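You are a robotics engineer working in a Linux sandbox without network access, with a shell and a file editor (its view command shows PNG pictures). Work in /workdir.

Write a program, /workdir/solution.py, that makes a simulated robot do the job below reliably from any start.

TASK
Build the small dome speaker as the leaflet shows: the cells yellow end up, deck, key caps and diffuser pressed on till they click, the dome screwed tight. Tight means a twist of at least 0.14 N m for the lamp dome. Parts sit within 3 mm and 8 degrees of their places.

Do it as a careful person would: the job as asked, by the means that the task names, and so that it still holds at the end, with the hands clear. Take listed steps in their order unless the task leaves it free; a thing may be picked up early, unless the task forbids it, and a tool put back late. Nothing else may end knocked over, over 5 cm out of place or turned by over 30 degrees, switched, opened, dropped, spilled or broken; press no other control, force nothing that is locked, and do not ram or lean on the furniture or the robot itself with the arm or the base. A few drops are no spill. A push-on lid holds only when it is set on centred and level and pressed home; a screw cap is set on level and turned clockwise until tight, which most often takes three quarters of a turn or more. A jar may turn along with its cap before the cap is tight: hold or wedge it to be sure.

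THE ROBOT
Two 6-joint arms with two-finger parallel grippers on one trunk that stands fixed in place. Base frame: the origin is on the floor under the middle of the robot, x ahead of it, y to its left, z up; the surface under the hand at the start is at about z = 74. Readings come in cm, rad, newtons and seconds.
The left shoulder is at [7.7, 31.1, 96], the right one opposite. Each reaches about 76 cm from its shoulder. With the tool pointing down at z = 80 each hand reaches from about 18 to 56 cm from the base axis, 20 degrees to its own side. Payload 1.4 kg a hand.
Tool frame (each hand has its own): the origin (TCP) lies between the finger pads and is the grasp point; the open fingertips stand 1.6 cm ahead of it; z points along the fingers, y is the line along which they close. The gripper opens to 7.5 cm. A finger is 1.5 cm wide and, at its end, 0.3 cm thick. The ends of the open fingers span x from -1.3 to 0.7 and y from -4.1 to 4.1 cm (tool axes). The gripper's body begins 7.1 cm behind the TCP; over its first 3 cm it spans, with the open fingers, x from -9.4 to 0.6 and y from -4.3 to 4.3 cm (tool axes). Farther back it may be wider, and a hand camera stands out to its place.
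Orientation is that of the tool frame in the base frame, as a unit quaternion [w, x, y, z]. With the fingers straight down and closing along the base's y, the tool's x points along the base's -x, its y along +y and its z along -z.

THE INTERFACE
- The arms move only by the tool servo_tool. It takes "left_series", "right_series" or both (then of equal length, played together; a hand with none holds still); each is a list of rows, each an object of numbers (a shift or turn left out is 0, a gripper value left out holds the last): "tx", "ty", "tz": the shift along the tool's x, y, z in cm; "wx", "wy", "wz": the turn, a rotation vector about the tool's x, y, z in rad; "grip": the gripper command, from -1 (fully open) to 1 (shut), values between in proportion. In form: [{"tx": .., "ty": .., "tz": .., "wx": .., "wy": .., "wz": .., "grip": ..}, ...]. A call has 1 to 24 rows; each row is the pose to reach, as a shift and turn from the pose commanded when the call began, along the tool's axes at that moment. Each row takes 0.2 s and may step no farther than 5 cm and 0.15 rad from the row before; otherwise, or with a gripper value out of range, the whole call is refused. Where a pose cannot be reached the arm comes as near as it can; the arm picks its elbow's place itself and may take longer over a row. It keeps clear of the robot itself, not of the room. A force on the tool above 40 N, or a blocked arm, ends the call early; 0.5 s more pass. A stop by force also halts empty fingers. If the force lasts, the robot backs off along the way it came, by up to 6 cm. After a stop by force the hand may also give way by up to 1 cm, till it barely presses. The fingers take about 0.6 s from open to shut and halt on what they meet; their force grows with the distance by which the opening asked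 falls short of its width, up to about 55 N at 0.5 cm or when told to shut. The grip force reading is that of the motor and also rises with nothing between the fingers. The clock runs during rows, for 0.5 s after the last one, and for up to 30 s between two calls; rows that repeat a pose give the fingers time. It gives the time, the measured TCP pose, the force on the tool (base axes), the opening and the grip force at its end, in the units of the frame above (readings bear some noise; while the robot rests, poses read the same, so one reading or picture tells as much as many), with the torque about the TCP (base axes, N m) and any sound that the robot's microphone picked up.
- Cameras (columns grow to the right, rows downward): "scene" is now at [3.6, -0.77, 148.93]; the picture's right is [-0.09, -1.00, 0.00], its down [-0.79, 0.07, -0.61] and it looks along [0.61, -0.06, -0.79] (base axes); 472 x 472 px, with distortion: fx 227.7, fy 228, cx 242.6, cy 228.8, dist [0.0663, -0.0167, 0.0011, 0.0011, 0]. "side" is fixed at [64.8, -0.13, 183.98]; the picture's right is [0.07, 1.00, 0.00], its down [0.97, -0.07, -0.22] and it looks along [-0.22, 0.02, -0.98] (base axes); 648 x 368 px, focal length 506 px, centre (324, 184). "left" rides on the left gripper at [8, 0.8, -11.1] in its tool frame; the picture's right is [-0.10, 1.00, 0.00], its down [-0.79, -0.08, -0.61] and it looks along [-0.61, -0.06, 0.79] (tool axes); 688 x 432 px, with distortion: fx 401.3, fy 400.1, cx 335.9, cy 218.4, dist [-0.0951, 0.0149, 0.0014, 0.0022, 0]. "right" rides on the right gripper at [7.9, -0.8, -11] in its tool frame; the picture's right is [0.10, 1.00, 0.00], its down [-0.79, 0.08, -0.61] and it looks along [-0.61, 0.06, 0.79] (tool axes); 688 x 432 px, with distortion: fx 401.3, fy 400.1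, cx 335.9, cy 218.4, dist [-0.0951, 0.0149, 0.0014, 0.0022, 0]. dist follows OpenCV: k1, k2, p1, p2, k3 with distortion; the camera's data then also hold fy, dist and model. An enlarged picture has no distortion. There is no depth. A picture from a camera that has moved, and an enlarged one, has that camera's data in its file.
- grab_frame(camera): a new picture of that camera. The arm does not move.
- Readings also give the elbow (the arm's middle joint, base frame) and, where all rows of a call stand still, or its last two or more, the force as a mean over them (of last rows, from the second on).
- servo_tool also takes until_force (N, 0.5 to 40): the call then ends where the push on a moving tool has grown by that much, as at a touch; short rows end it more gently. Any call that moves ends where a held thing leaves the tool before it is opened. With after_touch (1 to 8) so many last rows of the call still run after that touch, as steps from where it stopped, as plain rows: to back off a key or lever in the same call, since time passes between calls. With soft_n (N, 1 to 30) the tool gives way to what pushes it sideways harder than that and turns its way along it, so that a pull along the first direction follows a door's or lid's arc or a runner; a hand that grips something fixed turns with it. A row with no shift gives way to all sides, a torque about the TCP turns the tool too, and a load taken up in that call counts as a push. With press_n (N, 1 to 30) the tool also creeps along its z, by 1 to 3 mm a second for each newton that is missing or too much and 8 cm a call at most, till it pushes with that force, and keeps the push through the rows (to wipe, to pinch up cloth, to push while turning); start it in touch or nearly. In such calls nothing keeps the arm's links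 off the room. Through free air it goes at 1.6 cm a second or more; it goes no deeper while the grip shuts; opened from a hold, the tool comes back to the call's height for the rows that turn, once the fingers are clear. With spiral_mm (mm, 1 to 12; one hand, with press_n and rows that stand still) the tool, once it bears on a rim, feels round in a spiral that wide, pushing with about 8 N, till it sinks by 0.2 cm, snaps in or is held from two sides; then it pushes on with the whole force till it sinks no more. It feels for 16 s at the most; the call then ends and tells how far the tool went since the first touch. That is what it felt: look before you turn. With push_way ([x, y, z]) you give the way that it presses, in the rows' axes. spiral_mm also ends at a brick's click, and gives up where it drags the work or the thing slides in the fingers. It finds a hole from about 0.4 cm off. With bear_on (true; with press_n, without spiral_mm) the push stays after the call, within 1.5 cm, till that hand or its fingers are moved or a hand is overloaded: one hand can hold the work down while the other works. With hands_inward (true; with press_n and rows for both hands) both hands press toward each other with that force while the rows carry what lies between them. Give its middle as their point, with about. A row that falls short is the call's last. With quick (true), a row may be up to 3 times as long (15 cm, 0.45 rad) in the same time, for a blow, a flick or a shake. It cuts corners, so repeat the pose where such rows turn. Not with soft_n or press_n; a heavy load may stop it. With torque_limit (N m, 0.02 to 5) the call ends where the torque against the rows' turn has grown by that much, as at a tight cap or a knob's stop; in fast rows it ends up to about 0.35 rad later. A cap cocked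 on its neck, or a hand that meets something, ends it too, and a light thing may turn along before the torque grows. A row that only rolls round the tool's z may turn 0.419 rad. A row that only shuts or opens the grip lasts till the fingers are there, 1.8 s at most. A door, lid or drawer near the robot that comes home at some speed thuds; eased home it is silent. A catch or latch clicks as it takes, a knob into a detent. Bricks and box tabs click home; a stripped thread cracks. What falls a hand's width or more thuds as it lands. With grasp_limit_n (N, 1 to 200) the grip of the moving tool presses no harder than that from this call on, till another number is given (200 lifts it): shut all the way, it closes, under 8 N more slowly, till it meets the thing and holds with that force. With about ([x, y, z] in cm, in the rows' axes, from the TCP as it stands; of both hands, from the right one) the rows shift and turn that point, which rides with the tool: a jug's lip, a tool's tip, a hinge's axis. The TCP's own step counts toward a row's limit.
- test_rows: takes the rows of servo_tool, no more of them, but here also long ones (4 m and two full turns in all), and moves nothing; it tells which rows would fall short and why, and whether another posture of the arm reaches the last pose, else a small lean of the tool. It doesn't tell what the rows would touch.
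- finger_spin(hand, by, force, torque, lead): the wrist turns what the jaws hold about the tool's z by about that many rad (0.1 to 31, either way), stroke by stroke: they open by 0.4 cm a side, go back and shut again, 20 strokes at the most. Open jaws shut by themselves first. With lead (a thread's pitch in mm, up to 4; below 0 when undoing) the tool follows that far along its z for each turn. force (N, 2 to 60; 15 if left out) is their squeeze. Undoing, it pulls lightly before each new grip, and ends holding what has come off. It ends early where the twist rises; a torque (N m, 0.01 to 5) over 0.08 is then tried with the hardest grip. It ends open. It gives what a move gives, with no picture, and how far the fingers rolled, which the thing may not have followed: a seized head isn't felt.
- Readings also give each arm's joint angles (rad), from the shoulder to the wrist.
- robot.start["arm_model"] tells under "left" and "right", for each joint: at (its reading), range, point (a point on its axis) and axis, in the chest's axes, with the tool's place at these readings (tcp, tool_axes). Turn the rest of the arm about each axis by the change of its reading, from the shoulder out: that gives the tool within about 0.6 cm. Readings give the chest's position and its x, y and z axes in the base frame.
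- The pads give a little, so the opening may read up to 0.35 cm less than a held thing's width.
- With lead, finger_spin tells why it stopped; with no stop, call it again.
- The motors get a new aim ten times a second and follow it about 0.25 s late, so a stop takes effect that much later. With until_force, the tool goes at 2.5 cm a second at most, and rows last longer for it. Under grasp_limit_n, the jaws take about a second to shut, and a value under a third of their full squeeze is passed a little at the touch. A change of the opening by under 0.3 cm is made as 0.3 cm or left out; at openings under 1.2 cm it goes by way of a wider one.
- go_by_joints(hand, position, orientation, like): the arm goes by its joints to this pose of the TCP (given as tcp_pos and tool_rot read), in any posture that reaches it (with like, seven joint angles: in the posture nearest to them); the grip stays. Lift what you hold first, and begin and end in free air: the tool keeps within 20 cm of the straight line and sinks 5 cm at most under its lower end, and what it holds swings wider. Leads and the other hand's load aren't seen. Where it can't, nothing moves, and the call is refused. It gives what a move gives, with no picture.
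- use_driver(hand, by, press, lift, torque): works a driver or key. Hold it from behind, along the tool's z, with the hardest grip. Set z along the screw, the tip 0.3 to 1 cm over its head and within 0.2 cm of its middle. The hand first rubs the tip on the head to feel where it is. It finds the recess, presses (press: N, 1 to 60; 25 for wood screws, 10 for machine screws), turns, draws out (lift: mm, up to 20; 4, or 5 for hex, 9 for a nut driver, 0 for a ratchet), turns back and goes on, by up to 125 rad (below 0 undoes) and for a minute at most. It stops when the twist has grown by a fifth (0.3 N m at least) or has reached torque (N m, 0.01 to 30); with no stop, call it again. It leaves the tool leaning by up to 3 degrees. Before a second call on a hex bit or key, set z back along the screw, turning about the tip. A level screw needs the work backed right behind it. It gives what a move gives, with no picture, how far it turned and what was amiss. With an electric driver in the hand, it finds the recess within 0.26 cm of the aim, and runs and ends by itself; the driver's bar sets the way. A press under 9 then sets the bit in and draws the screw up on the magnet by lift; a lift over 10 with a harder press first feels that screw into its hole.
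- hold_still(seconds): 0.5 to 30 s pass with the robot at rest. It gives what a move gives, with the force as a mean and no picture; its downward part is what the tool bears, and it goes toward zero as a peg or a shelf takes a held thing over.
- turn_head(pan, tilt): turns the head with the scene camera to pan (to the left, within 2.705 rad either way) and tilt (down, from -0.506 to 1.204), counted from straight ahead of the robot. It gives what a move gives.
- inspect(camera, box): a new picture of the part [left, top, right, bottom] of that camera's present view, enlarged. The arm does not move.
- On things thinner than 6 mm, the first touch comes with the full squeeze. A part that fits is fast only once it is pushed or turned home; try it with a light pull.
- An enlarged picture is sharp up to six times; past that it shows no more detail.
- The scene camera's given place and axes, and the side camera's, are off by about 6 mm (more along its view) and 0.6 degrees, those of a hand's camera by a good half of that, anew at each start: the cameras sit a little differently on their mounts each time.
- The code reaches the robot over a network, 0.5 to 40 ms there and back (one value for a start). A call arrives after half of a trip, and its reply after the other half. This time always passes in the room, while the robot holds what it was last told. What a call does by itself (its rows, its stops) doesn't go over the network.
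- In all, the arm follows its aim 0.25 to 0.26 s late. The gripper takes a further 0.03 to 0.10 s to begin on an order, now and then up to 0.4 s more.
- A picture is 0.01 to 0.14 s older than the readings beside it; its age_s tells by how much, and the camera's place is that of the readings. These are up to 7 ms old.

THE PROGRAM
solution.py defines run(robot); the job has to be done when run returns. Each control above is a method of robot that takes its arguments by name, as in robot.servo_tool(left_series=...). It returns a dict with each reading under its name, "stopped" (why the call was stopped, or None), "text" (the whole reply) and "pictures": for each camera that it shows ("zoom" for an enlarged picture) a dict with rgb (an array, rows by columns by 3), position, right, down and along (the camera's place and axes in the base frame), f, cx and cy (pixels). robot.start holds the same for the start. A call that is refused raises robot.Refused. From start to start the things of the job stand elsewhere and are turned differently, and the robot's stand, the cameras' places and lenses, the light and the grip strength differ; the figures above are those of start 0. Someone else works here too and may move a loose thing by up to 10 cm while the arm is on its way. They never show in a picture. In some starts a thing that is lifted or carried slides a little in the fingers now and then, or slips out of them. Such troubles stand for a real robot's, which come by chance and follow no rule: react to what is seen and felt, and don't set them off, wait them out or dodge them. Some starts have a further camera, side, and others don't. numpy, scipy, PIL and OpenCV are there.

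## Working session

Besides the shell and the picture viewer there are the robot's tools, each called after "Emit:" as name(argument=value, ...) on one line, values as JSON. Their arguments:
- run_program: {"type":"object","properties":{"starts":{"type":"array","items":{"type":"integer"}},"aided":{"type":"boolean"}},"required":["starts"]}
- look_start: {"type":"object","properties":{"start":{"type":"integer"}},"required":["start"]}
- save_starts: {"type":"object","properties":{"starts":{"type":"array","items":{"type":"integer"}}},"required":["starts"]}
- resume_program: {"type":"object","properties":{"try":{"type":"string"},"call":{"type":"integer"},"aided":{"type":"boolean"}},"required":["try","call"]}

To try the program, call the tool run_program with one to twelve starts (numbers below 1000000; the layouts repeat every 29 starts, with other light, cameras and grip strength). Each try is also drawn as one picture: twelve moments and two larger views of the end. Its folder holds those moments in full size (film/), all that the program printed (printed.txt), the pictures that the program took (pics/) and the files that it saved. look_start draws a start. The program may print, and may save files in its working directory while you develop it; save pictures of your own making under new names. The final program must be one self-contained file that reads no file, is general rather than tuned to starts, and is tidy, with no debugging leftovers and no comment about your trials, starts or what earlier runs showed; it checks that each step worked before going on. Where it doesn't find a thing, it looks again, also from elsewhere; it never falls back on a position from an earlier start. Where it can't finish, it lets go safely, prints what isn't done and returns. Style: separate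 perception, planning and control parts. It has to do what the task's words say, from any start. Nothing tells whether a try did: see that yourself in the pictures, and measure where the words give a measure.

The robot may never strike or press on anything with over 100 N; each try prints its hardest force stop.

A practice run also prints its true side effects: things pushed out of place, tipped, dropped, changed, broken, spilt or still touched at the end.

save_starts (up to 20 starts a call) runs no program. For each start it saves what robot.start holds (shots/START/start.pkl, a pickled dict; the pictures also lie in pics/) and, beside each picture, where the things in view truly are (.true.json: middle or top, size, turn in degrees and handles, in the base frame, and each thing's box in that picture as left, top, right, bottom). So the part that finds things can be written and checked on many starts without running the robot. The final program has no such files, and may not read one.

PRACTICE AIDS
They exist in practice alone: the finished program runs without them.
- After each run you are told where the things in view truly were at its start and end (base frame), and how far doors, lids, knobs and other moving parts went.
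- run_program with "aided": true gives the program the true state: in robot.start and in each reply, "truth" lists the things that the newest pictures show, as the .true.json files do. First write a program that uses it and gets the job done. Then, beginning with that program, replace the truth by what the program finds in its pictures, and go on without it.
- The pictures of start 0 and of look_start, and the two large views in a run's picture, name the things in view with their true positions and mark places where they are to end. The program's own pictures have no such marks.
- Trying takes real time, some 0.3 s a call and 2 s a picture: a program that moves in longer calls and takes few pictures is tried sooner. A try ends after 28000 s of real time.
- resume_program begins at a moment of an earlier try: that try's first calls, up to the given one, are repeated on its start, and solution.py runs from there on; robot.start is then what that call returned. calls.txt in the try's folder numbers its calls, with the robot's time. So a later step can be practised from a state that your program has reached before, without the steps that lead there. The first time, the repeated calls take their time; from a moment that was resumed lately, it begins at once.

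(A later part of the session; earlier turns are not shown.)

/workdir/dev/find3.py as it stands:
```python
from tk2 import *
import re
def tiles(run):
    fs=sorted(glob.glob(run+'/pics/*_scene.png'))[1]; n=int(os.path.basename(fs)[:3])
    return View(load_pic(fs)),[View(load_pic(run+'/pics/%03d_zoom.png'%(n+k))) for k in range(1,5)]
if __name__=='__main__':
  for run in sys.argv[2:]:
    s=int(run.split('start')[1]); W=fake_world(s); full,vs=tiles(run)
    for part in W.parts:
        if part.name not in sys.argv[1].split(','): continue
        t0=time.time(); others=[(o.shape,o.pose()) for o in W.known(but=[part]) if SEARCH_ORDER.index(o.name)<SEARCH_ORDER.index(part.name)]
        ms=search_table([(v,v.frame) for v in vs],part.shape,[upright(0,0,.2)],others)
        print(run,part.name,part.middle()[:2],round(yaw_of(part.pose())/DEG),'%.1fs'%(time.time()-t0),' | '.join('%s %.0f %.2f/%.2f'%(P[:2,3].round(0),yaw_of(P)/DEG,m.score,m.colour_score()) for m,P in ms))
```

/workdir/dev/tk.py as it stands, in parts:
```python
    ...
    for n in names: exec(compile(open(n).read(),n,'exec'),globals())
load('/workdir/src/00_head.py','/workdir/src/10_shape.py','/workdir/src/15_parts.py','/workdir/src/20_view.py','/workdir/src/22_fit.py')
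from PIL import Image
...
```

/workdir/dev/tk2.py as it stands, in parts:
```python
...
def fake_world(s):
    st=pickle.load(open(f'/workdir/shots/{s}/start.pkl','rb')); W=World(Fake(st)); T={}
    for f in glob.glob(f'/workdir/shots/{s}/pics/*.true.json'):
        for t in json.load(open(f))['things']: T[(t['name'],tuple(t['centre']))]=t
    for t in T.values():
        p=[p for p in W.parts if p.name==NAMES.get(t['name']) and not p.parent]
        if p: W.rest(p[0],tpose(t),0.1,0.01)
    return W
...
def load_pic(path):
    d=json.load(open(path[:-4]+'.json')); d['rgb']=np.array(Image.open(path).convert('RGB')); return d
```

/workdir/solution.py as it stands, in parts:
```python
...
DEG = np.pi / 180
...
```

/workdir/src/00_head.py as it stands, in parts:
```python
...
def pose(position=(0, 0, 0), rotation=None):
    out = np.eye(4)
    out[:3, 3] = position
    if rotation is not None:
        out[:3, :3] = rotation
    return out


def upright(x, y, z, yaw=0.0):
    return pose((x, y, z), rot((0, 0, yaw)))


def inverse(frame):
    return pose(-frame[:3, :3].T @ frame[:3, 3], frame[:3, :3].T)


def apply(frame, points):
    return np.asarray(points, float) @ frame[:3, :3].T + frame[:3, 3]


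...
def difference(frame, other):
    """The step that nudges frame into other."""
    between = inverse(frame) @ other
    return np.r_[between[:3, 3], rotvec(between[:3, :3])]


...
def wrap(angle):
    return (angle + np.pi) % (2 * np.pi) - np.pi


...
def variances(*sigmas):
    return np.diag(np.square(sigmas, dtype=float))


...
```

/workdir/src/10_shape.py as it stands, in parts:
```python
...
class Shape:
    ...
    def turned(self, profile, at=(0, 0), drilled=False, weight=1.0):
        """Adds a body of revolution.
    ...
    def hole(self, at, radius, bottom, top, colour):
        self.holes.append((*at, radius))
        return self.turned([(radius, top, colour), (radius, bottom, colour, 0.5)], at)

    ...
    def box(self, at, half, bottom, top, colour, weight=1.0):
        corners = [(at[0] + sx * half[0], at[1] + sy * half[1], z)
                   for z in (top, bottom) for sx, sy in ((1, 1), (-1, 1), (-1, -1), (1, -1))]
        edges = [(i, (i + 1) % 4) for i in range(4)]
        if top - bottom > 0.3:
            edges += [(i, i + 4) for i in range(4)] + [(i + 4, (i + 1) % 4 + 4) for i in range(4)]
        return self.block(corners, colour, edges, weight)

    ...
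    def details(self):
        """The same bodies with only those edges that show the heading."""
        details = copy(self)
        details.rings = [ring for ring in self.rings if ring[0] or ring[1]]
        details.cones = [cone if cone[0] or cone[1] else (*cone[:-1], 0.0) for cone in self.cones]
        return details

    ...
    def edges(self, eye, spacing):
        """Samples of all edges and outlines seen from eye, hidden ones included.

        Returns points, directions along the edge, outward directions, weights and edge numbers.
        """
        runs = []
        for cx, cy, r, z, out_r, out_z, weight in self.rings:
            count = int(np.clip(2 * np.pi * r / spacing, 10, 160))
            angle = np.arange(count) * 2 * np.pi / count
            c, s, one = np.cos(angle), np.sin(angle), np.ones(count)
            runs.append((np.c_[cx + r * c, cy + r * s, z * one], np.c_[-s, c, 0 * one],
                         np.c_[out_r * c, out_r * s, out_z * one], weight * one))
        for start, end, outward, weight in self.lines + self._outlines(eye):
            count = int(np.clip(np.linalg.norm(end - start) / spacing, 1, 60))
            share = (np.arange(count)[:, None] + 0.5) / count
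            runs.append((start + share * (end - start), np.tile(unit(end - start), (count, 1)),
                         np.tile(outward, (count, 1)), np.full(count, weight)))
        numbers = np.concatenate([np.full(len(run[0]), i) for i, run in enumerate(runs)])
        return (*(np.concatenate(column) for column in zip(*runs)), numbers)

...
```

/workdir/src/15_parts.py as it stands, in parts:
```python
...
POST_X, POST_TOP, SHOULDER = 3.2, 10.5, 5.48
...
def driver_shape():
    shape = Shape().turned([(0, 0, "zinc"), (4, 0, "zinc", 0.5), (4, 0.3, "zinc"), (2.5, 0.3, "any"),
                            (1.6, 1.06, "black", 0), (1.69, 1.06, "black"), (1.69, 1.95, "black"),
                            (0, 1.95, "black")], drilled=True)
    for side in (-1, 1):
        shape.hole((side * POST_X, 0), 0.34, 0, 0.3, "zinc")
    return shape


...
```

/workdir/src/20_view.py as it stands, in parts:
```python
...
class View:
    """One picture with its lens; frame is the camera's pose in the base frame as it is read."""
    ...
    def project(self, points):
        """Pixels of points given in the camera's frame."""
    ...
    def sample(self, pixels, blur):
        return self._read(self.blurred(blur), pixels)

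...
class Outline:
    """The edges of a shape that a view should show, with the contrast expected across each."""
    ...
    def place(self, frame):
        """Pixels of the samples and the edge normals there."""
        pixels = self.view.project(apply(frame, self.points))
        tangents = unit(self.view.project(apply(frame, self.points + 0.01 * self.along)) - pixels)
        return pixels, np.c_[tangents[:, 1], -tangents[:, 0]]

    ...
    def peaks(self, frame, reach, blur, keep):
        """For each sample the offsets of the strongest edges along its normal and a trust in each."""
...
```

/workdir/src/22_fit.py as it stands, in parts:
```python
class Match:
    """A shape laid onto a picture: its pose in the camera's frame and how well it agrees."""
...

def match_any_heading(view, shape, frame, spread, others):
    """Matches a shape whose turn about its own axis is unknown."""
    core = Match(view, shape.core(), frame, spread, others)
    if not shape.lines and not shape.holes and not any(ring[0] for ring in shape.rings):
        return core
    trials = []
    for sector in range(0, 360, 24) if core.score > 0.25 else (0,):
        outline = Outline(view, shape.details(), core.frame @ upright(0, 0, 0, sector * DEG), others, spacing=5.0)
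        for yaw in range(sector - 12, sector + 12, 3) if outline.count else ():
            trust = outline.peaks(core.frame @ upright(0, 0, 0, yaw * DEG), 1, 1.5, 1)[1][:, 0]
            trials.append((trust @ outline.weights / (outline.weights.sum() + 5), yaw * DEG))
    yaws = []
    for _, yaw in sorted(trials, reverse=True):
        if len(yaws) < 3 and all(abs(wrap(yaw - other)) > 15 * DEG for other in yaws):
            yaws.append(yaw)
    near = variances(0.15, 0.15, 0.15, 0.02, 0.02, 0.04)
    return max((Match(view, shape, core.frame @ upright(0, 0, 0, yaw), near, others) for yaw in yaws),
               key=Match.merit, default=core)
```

View /tmp/a.png

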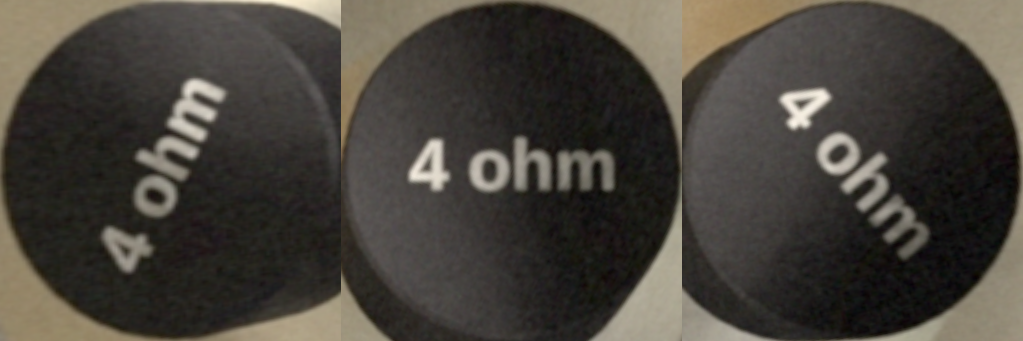

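```bash
cd /workdir/dev; cat > label2.py <<'EOF'
from tk2 import *
allp=sorted(glob.glob('../runs/011_start0/pics/*.png'))[4:]
W=fake_world(0); d=[p for p in W.parts if p.name=='driver'][0]; ims=[]; shape=d.shape
for k in (69,70,71):
    view=View(load_pic(allp[k-1])); fr=inverse(view.frame)@d.pose()
    core=Match(view,shape.core(),fr,variances(1,1,1,.06,.06,.1)); print('core',core.score,difference(fr,core.frame))
    tr=[]
    for sector in range(0, 360, 24):
        outline = Outline(view, shape.details(), core.frame @ upright(0, 0, 0, sector * DEG), (), spacing=5.0)
        for yaw in range(sector - 12, sector + 12, 3):
            trust = outline.peaks(core.frame @ upright(0, 0, 0, yaw * DEG), 1, 1.5, 1)[1][:, 0]
            tr.append((round(trust @ outline.weights / (outline.weights.sum() + 5),2), yaw, outline.count))
    print([(float(a),b,c) for a,b,c in sorted(tr,reverse=True)[:10]])
    im=(255*(view.rgb/255.)**.6).astype(np.uint8); o=Outline(view,shape,core.frame)
    for p in o.place(core.frame)[0]: cv2.circle(im,tuple(np.round(p*16).astype(int)),12,(0,255,0),-1,cv2.LINE_AA,4)
    ims.append(im[::-1,::-1])
Image.fromarray(np.hstack(ims)).save('/tmp/a.png')
EOF
python3 label2.py
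```

```text
core 0.5779435944855533 [-0.03  0.73 -0.55  0.01 -0.   -0.  ]
[(0.25, 3, 51), (0.23, 183, 50), (0.15, 120, 29), (0.15, 117, 29), (0.13, 300, 30), (0.13, 297, 31), (0.13, 123, 29), (0.12, 129, 29), (0.12, 126, 29), (0.12, 0, 51)]
core 0.47022578871886217 [ 0.47  0.14 -0.59 -0.    0.    0.  ]
[(0.11, 180, 52), (0.1, 0, 52), (0.09, 183, 52), (0.09, 177, 53), (0.09, 66, 52), (0.08, 255, 53), (0.08, 252, 53), (0.08, 249, 54), (0.08, 246, 54), (0.08, 243, 54)]
core 0.45714642295582636 [ 0.45  0.12 -0.59 -0.    0.    0.  ]
[(0.13, 3, 55), (0.12, 177, 55), (0.12, 0, 55), (0.11, 180, 56), (0.11, 51, 56), (0.11, -3, 55), (0.1, 261, 55), (0.09, 264, 55), (0.09, 183, 56), (0.09, 87, 56)]
```

View /tmp/a.png

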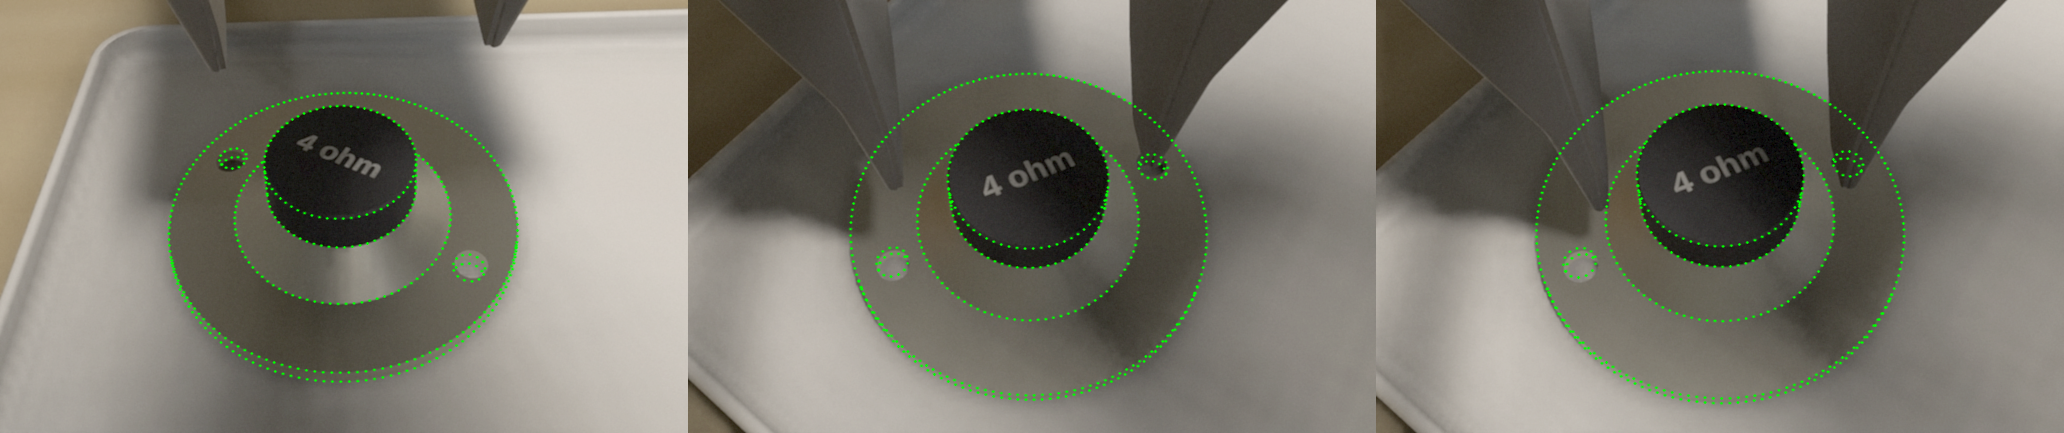

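```bash
cd /workdir/dev; cat > label3.py <<'EOF'
from tk2 import *
allp=sorted(glob.glob('../runs/011_start0/pics/*.png'))[4:]
W=fake_world(0); d=[p for p in W.parts if p.name=='driver'][0]; ims=[]; shape=d.shape
for k in (69,70,71):
    v=View(load_pic(allp[k-1])); fr=inverse(v.frame)@d.pose()
    core=Match(v,shape.core(),fr,variances(1,1,1,.06,.06,.1)); f=core.frame
    gx=np.arange(-1.3,1.3,.0025); gy=np.arange(.5,-.5,-.0025)
    best=None
    for a in np.arange(-6,6,.25):
        P=np.stack([*np.meshgrid(gx,gy),np.full((len(gy),len(gx)),1.95)],-1); im=v.sample(v.project(apply(f@upright(0,0,0,a*DEG),P)),0.5); b=np.log(im.mean(-1)+10)
        sc=(np.diff(b[:,440:].mean(1))**2).max()
        if best is None or sc>best[0]: best=(sc,a,im)
    print(best[1]); im=best[2]; im=(255*(im/im.max())**.7).astype(np.uint8).copy()
    for x in np.arange(-1.2,1.3,.2): im[:,int((x+1.3)/.0025)]=(255,0,0) if abs(x)>.01 else (0,255,0)
    for y in np.arange(-.4,.5,.2): im[int((.5-y)/.0025)]=(255,0,0) if abs(y)>.01 else (0,255,0)
    ims.append(im)
Image.fromarray(np.vstack(ims)).save('/tmp/a.png')
EOF
python3 label3.py
```

```text
1.25
1.5
2.0
```

View /tmp/a.png

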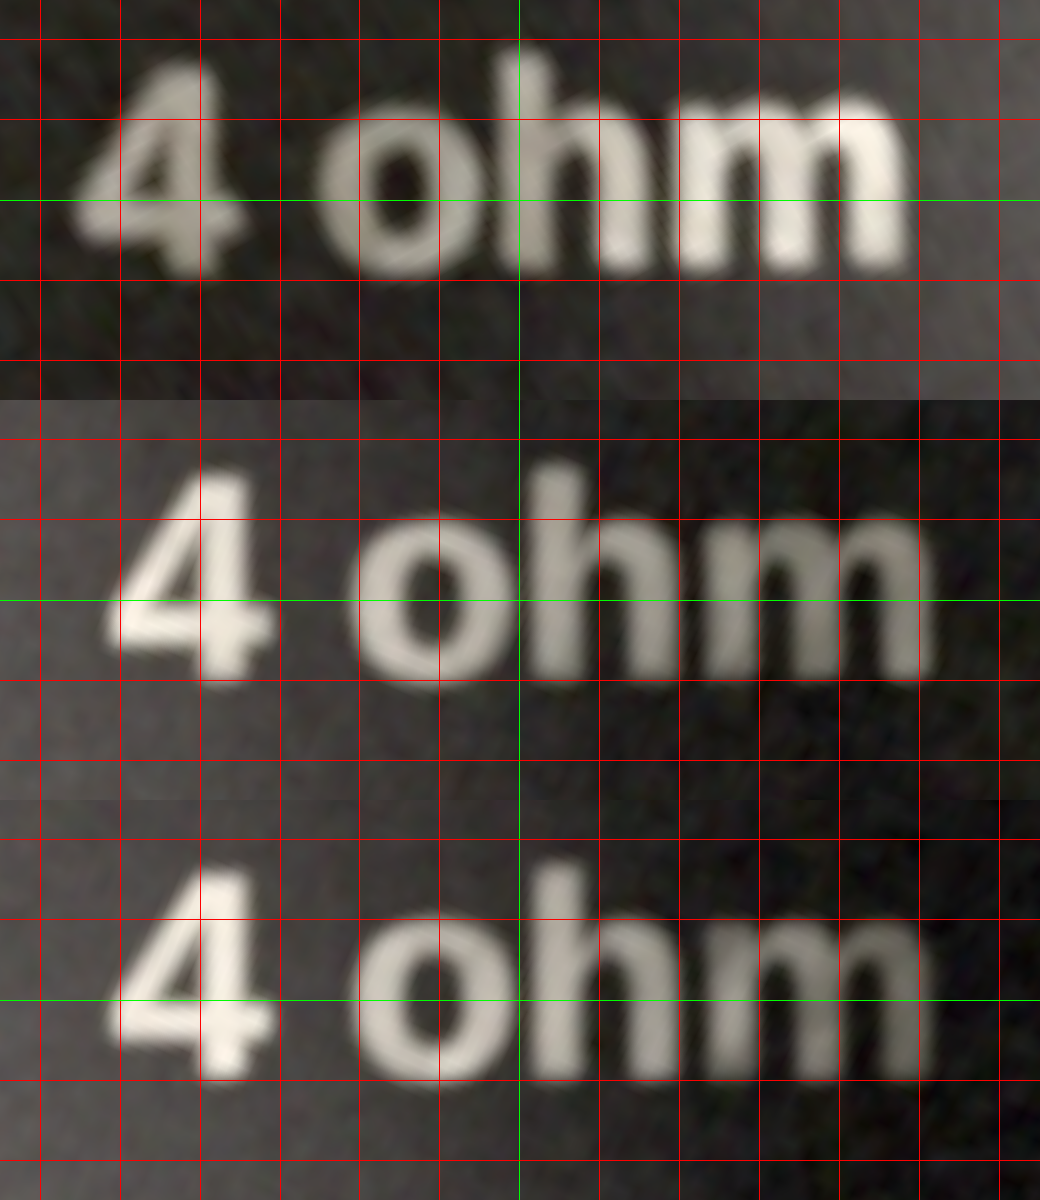

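```bash
cd /workdir; python3 - <<'EOF'
p='/workdir/src/15_parts.py'; s=open(p).read()
s=s.replace('''(1.69, 1.06, "black"), (1.69, 1.95, "black"),
                            (0, 1.95, "black")], drilled=True)
    for side in (-1, 1):
        shape.hole((side * POST_X, 0), 0.34, 0, 0.3, "zinc")
    return shape
''','''(1.69, 1.06, "black"), (1.69, 1.94, "black"),
                            (1.6, 2.0, "black", 0), (0, 2.0, "black")], drilled=True)
    for side in (-1, 1):
        shape.hole((side * POST_X, 0), 0.34, 0, 0.3, "zinc")
    # The strokes of its label, "4 ohm", show its heading better than the holes do.
    for left, right, low, high in ((-0.8, -0.68, -0.27, 0.26), (-1.03, -0.8, -0.18, -0.07), (0.03, 0.16, -0.26, 0.28),
                                   *[(x, x + 0.12, -0.26, 0.13) for x in (0.275, 0.47, 0.69, 0.91)]):
        shape.box(((left + right) / 2, (low + high) / 2), ((right - left) / 2, (high - low) / 2), 2.0, 2.02, "white")
    return shape.turned([(0.21, 2.0, "white", 0), (0.21, 2.02, "white"), (0.09, 2.02, "white", 0.5)], (-0.22, -0.06))
''')
open(p,'w').write(s)
p='/workdir/src/10_shape.py'; s=open(p).read()
s=s.replace('''            count = int(np.clip(np.linalg.norm(end - start) / spacing, 1, 60))
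''','''            length = np.linalg.norm(end - start) / spacing
            count = int(np.clip(length, 1, 60))
''').replace("np.full(count, weight)))","np.full(count, weight * min(1.0, length))))")
s=s.replace('''outward, weight * one))''','XX')
s=s.replace('''            count = int(np.clip(2 * np.pi * r / spacing, 10, 160))
''','''            count = int(np.clip(2 * np.pi * r / spacing, 10, 160))
''')
open(p,'w').write(s)
p='/workdir/src/22_fit.py'; s=open(p).read()
i=s.index('def match_any_heading')
s=s[:i]+'''def match_any_heading(view, shape, frame, spread, others):
    """Matches a shape whose turn about its own axis is unknown."""
    core, details = Match(view, shape.core(), frame, spread, others), shape.details()
    if not details.rings or core.score < 0.25:
        return core

    def support(outline, trial):
        if not outline.count:
            return 0.0
        return outline.peaks(trial, 1, 1.2, 1)[1][:, 0] @ outline.weights / (outline.weights.sum() + 10)

    trials = []
    for sector in range(0, 360, 24):
        outline = Outline(view, details, core.frame @ upright(0, 0, 0, sector * DEG), others, spacing=5.0)
        trials += [(support(outline, core.frame @ upright(0, 0, 0, yaw)), yaw)
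                   for yaw in (sector + np.arange(-12, 12, 3)) * DEG]
    yaws = []
    for _, yaw in sorted(trials, reverse=True):
        if len(yaws) < 3 and all(abs(wrap(yaw - other)) > 15 * DEG for other in yaws):
            yaws.append(yaw)
    near = variances(0.15, 0.15, 0.15, 0.02, 0.02, 0.04)
    matches = [Match(view, shape, core.frame @ upright(0, 0, 0, yaw), near, others) for yaw in yaws]
    return max(matches, key=lambda match: support(Outline(view, details, match.frame, others, 5.0), match.frame))
'''
open(p,'w').write(s)
EOF
cd dev; cat > label4.py <<'EOF'
from tk2 import *
allp=sorted(glob.glob('../runs/011_start0/pics/*.png'))[4:]
W=fake_world(0); ims=[]
for name,ks in (('driver',(69,70,71)),('board',(39,40,41)),('deck',(101,102,103)),('foot',(8,9,10,11))):
  d=[p for p in W.parts if p.name==name][0]; shape=d.shape
  for k in ks:
    view=View(load_pic(allp[k-1])); fr=inverse(view.frame)@d.pose(); t0=time.time()
    m=match_any_heading(view,shape,fr,variances(1,1,1,.06,.06,.1),()); print(name,k,'%.2f'%m.score,difference(fr,m.frame),'%.1fs'%(time.time()-t0))
    im=(255*(view.rgb/255.)**.6).astype(np.uint8); o=Outline(view,shape,m.frame,spacing=4)
    for p in o.place(m.frame)[0]: cv2.circle(im,tuple(np.round(p*16).astype(int)),8,(0,255,0),-1,cv2.LINE_AA,4)
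    if name=='driver': ims.append(cv2.resize(im[::-1,::-1][50:420,140:540],None,fx=1.6,fy=1.6))
Image.fromarray(np.hstack(ims)).save('/tmp/a.png')
EOF
python3 label4.py; python3 find3.py deck,driver ../runs/011_start? | cut -c1-170
```

```text
driver 69 0.55 [-0.01  0.71 -0.51  0.01 -0.01  0.03] 0.6s
driver 70 0.49 [ 0.46  0.14 -0.58 -0.01  0.    0.03] 0.6s
driver 71 0.46 [ 0.45  0.11 -0.58 -0.01  0.    0.03] 0.6s
board 39 0.75 [ 0.73  0.25 -0.46 -0.   -0.02  0.03] 0.5s
board 40 0.63 [ 0.5  -0.51 -0.55 -0.   -0.01  0.03] 0.5s
board 41 0.59 [ 0.45 -0.48 -0.55  0.   -0.    0.03] 0.5s
deck 101 0.63 [ 0.07  1.53  0.05  0.05 -0.01  0.02] 0.8s
deck 102 0.60 [-0.68  1.01 -0.65  0.04 -0.01  0.02] 0.7s
deck 103 0.55 [-0.68  0.96 -0.62  0.05 -0.01  0.02] 0.8s
foot 8 0.60 [ 1.76 -0.98  1.3  -0.04 -0.01  0.03] 0.4s
foot 9 0.37 [ 0.78 -0.79  1.16  0.01 -0.03  0.15] 0.6s
foot 10 0.71 [ 2.06 -1.24  0.38 -0.03 -0.03  0.03] 0.6s
foot 11 0.65 [ 1.9  -1.34  0.45 -0.04 -0.03  0.03] 0.6s
../runs/011_start0 driver [54.  35.2] -120 2.0s [55. 34.] 59 0.67/0.94 | [ 53. -27.] 77 0.31/0.58 | [ 55. -27.] 102 0.28/0.55 | [ 54. -26.] -0 0.25/0.57 | [ 71. -18.] 0 0
../runs/011_start0 deck [ 53.7 -26.1] -67 2.5s [ 54. -27.] -68 0.68/0.92 | [ 54. -27.] -68 0.67/0.92 | [ 71. -17.] -74 0.27/0.61 | [ 70. -19.] 150 0.29/0.47 | [ 54. -24.]
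../runs/011_start1 driver [54.  25.2] -120 2.0s [55. 25.] 60 0.67/0.94 | [ 66. -55.] -171 0.33/0.60 | [ 57. -35.] -107 0.27/0.60 | [ 58. -35.] -165 0.27/0.57 | [ 56. -34.
../runs/011_start1 deck [ 55.3 -33.3] -50 1.8s [ 56. -34.] -49 0.67/0.91 | [ 56. -34.] -49 0.65/0.90 | [ 65. -54.] 90 0.31/0.90 | [ 52. -70.] -0 0.23/0.58 | [ 50. -44.] -
../runs/011_start2 driver [54.  20.2] -120 2.0s [54. 21.] 60 0.69/0.93 | [54. 21.] 60 0.69/0.93 | [ 75. -31.] 174 0.34/0.59 | [ 56. -37.] 21 0.27/0.61 | [ 56. -38.] 84 0.
../runs/011_start2 deck [ 55.5 -38.5] -64 1.8s [ 56. -38.] -63 0.68/0.95 | [ 56. -38.] -64 0.67/0.93 | [ 60. -58.] -15 0.64/0.99 | [ 76. -29.] -161 0.32/0.52 | [ 55. -73.
```

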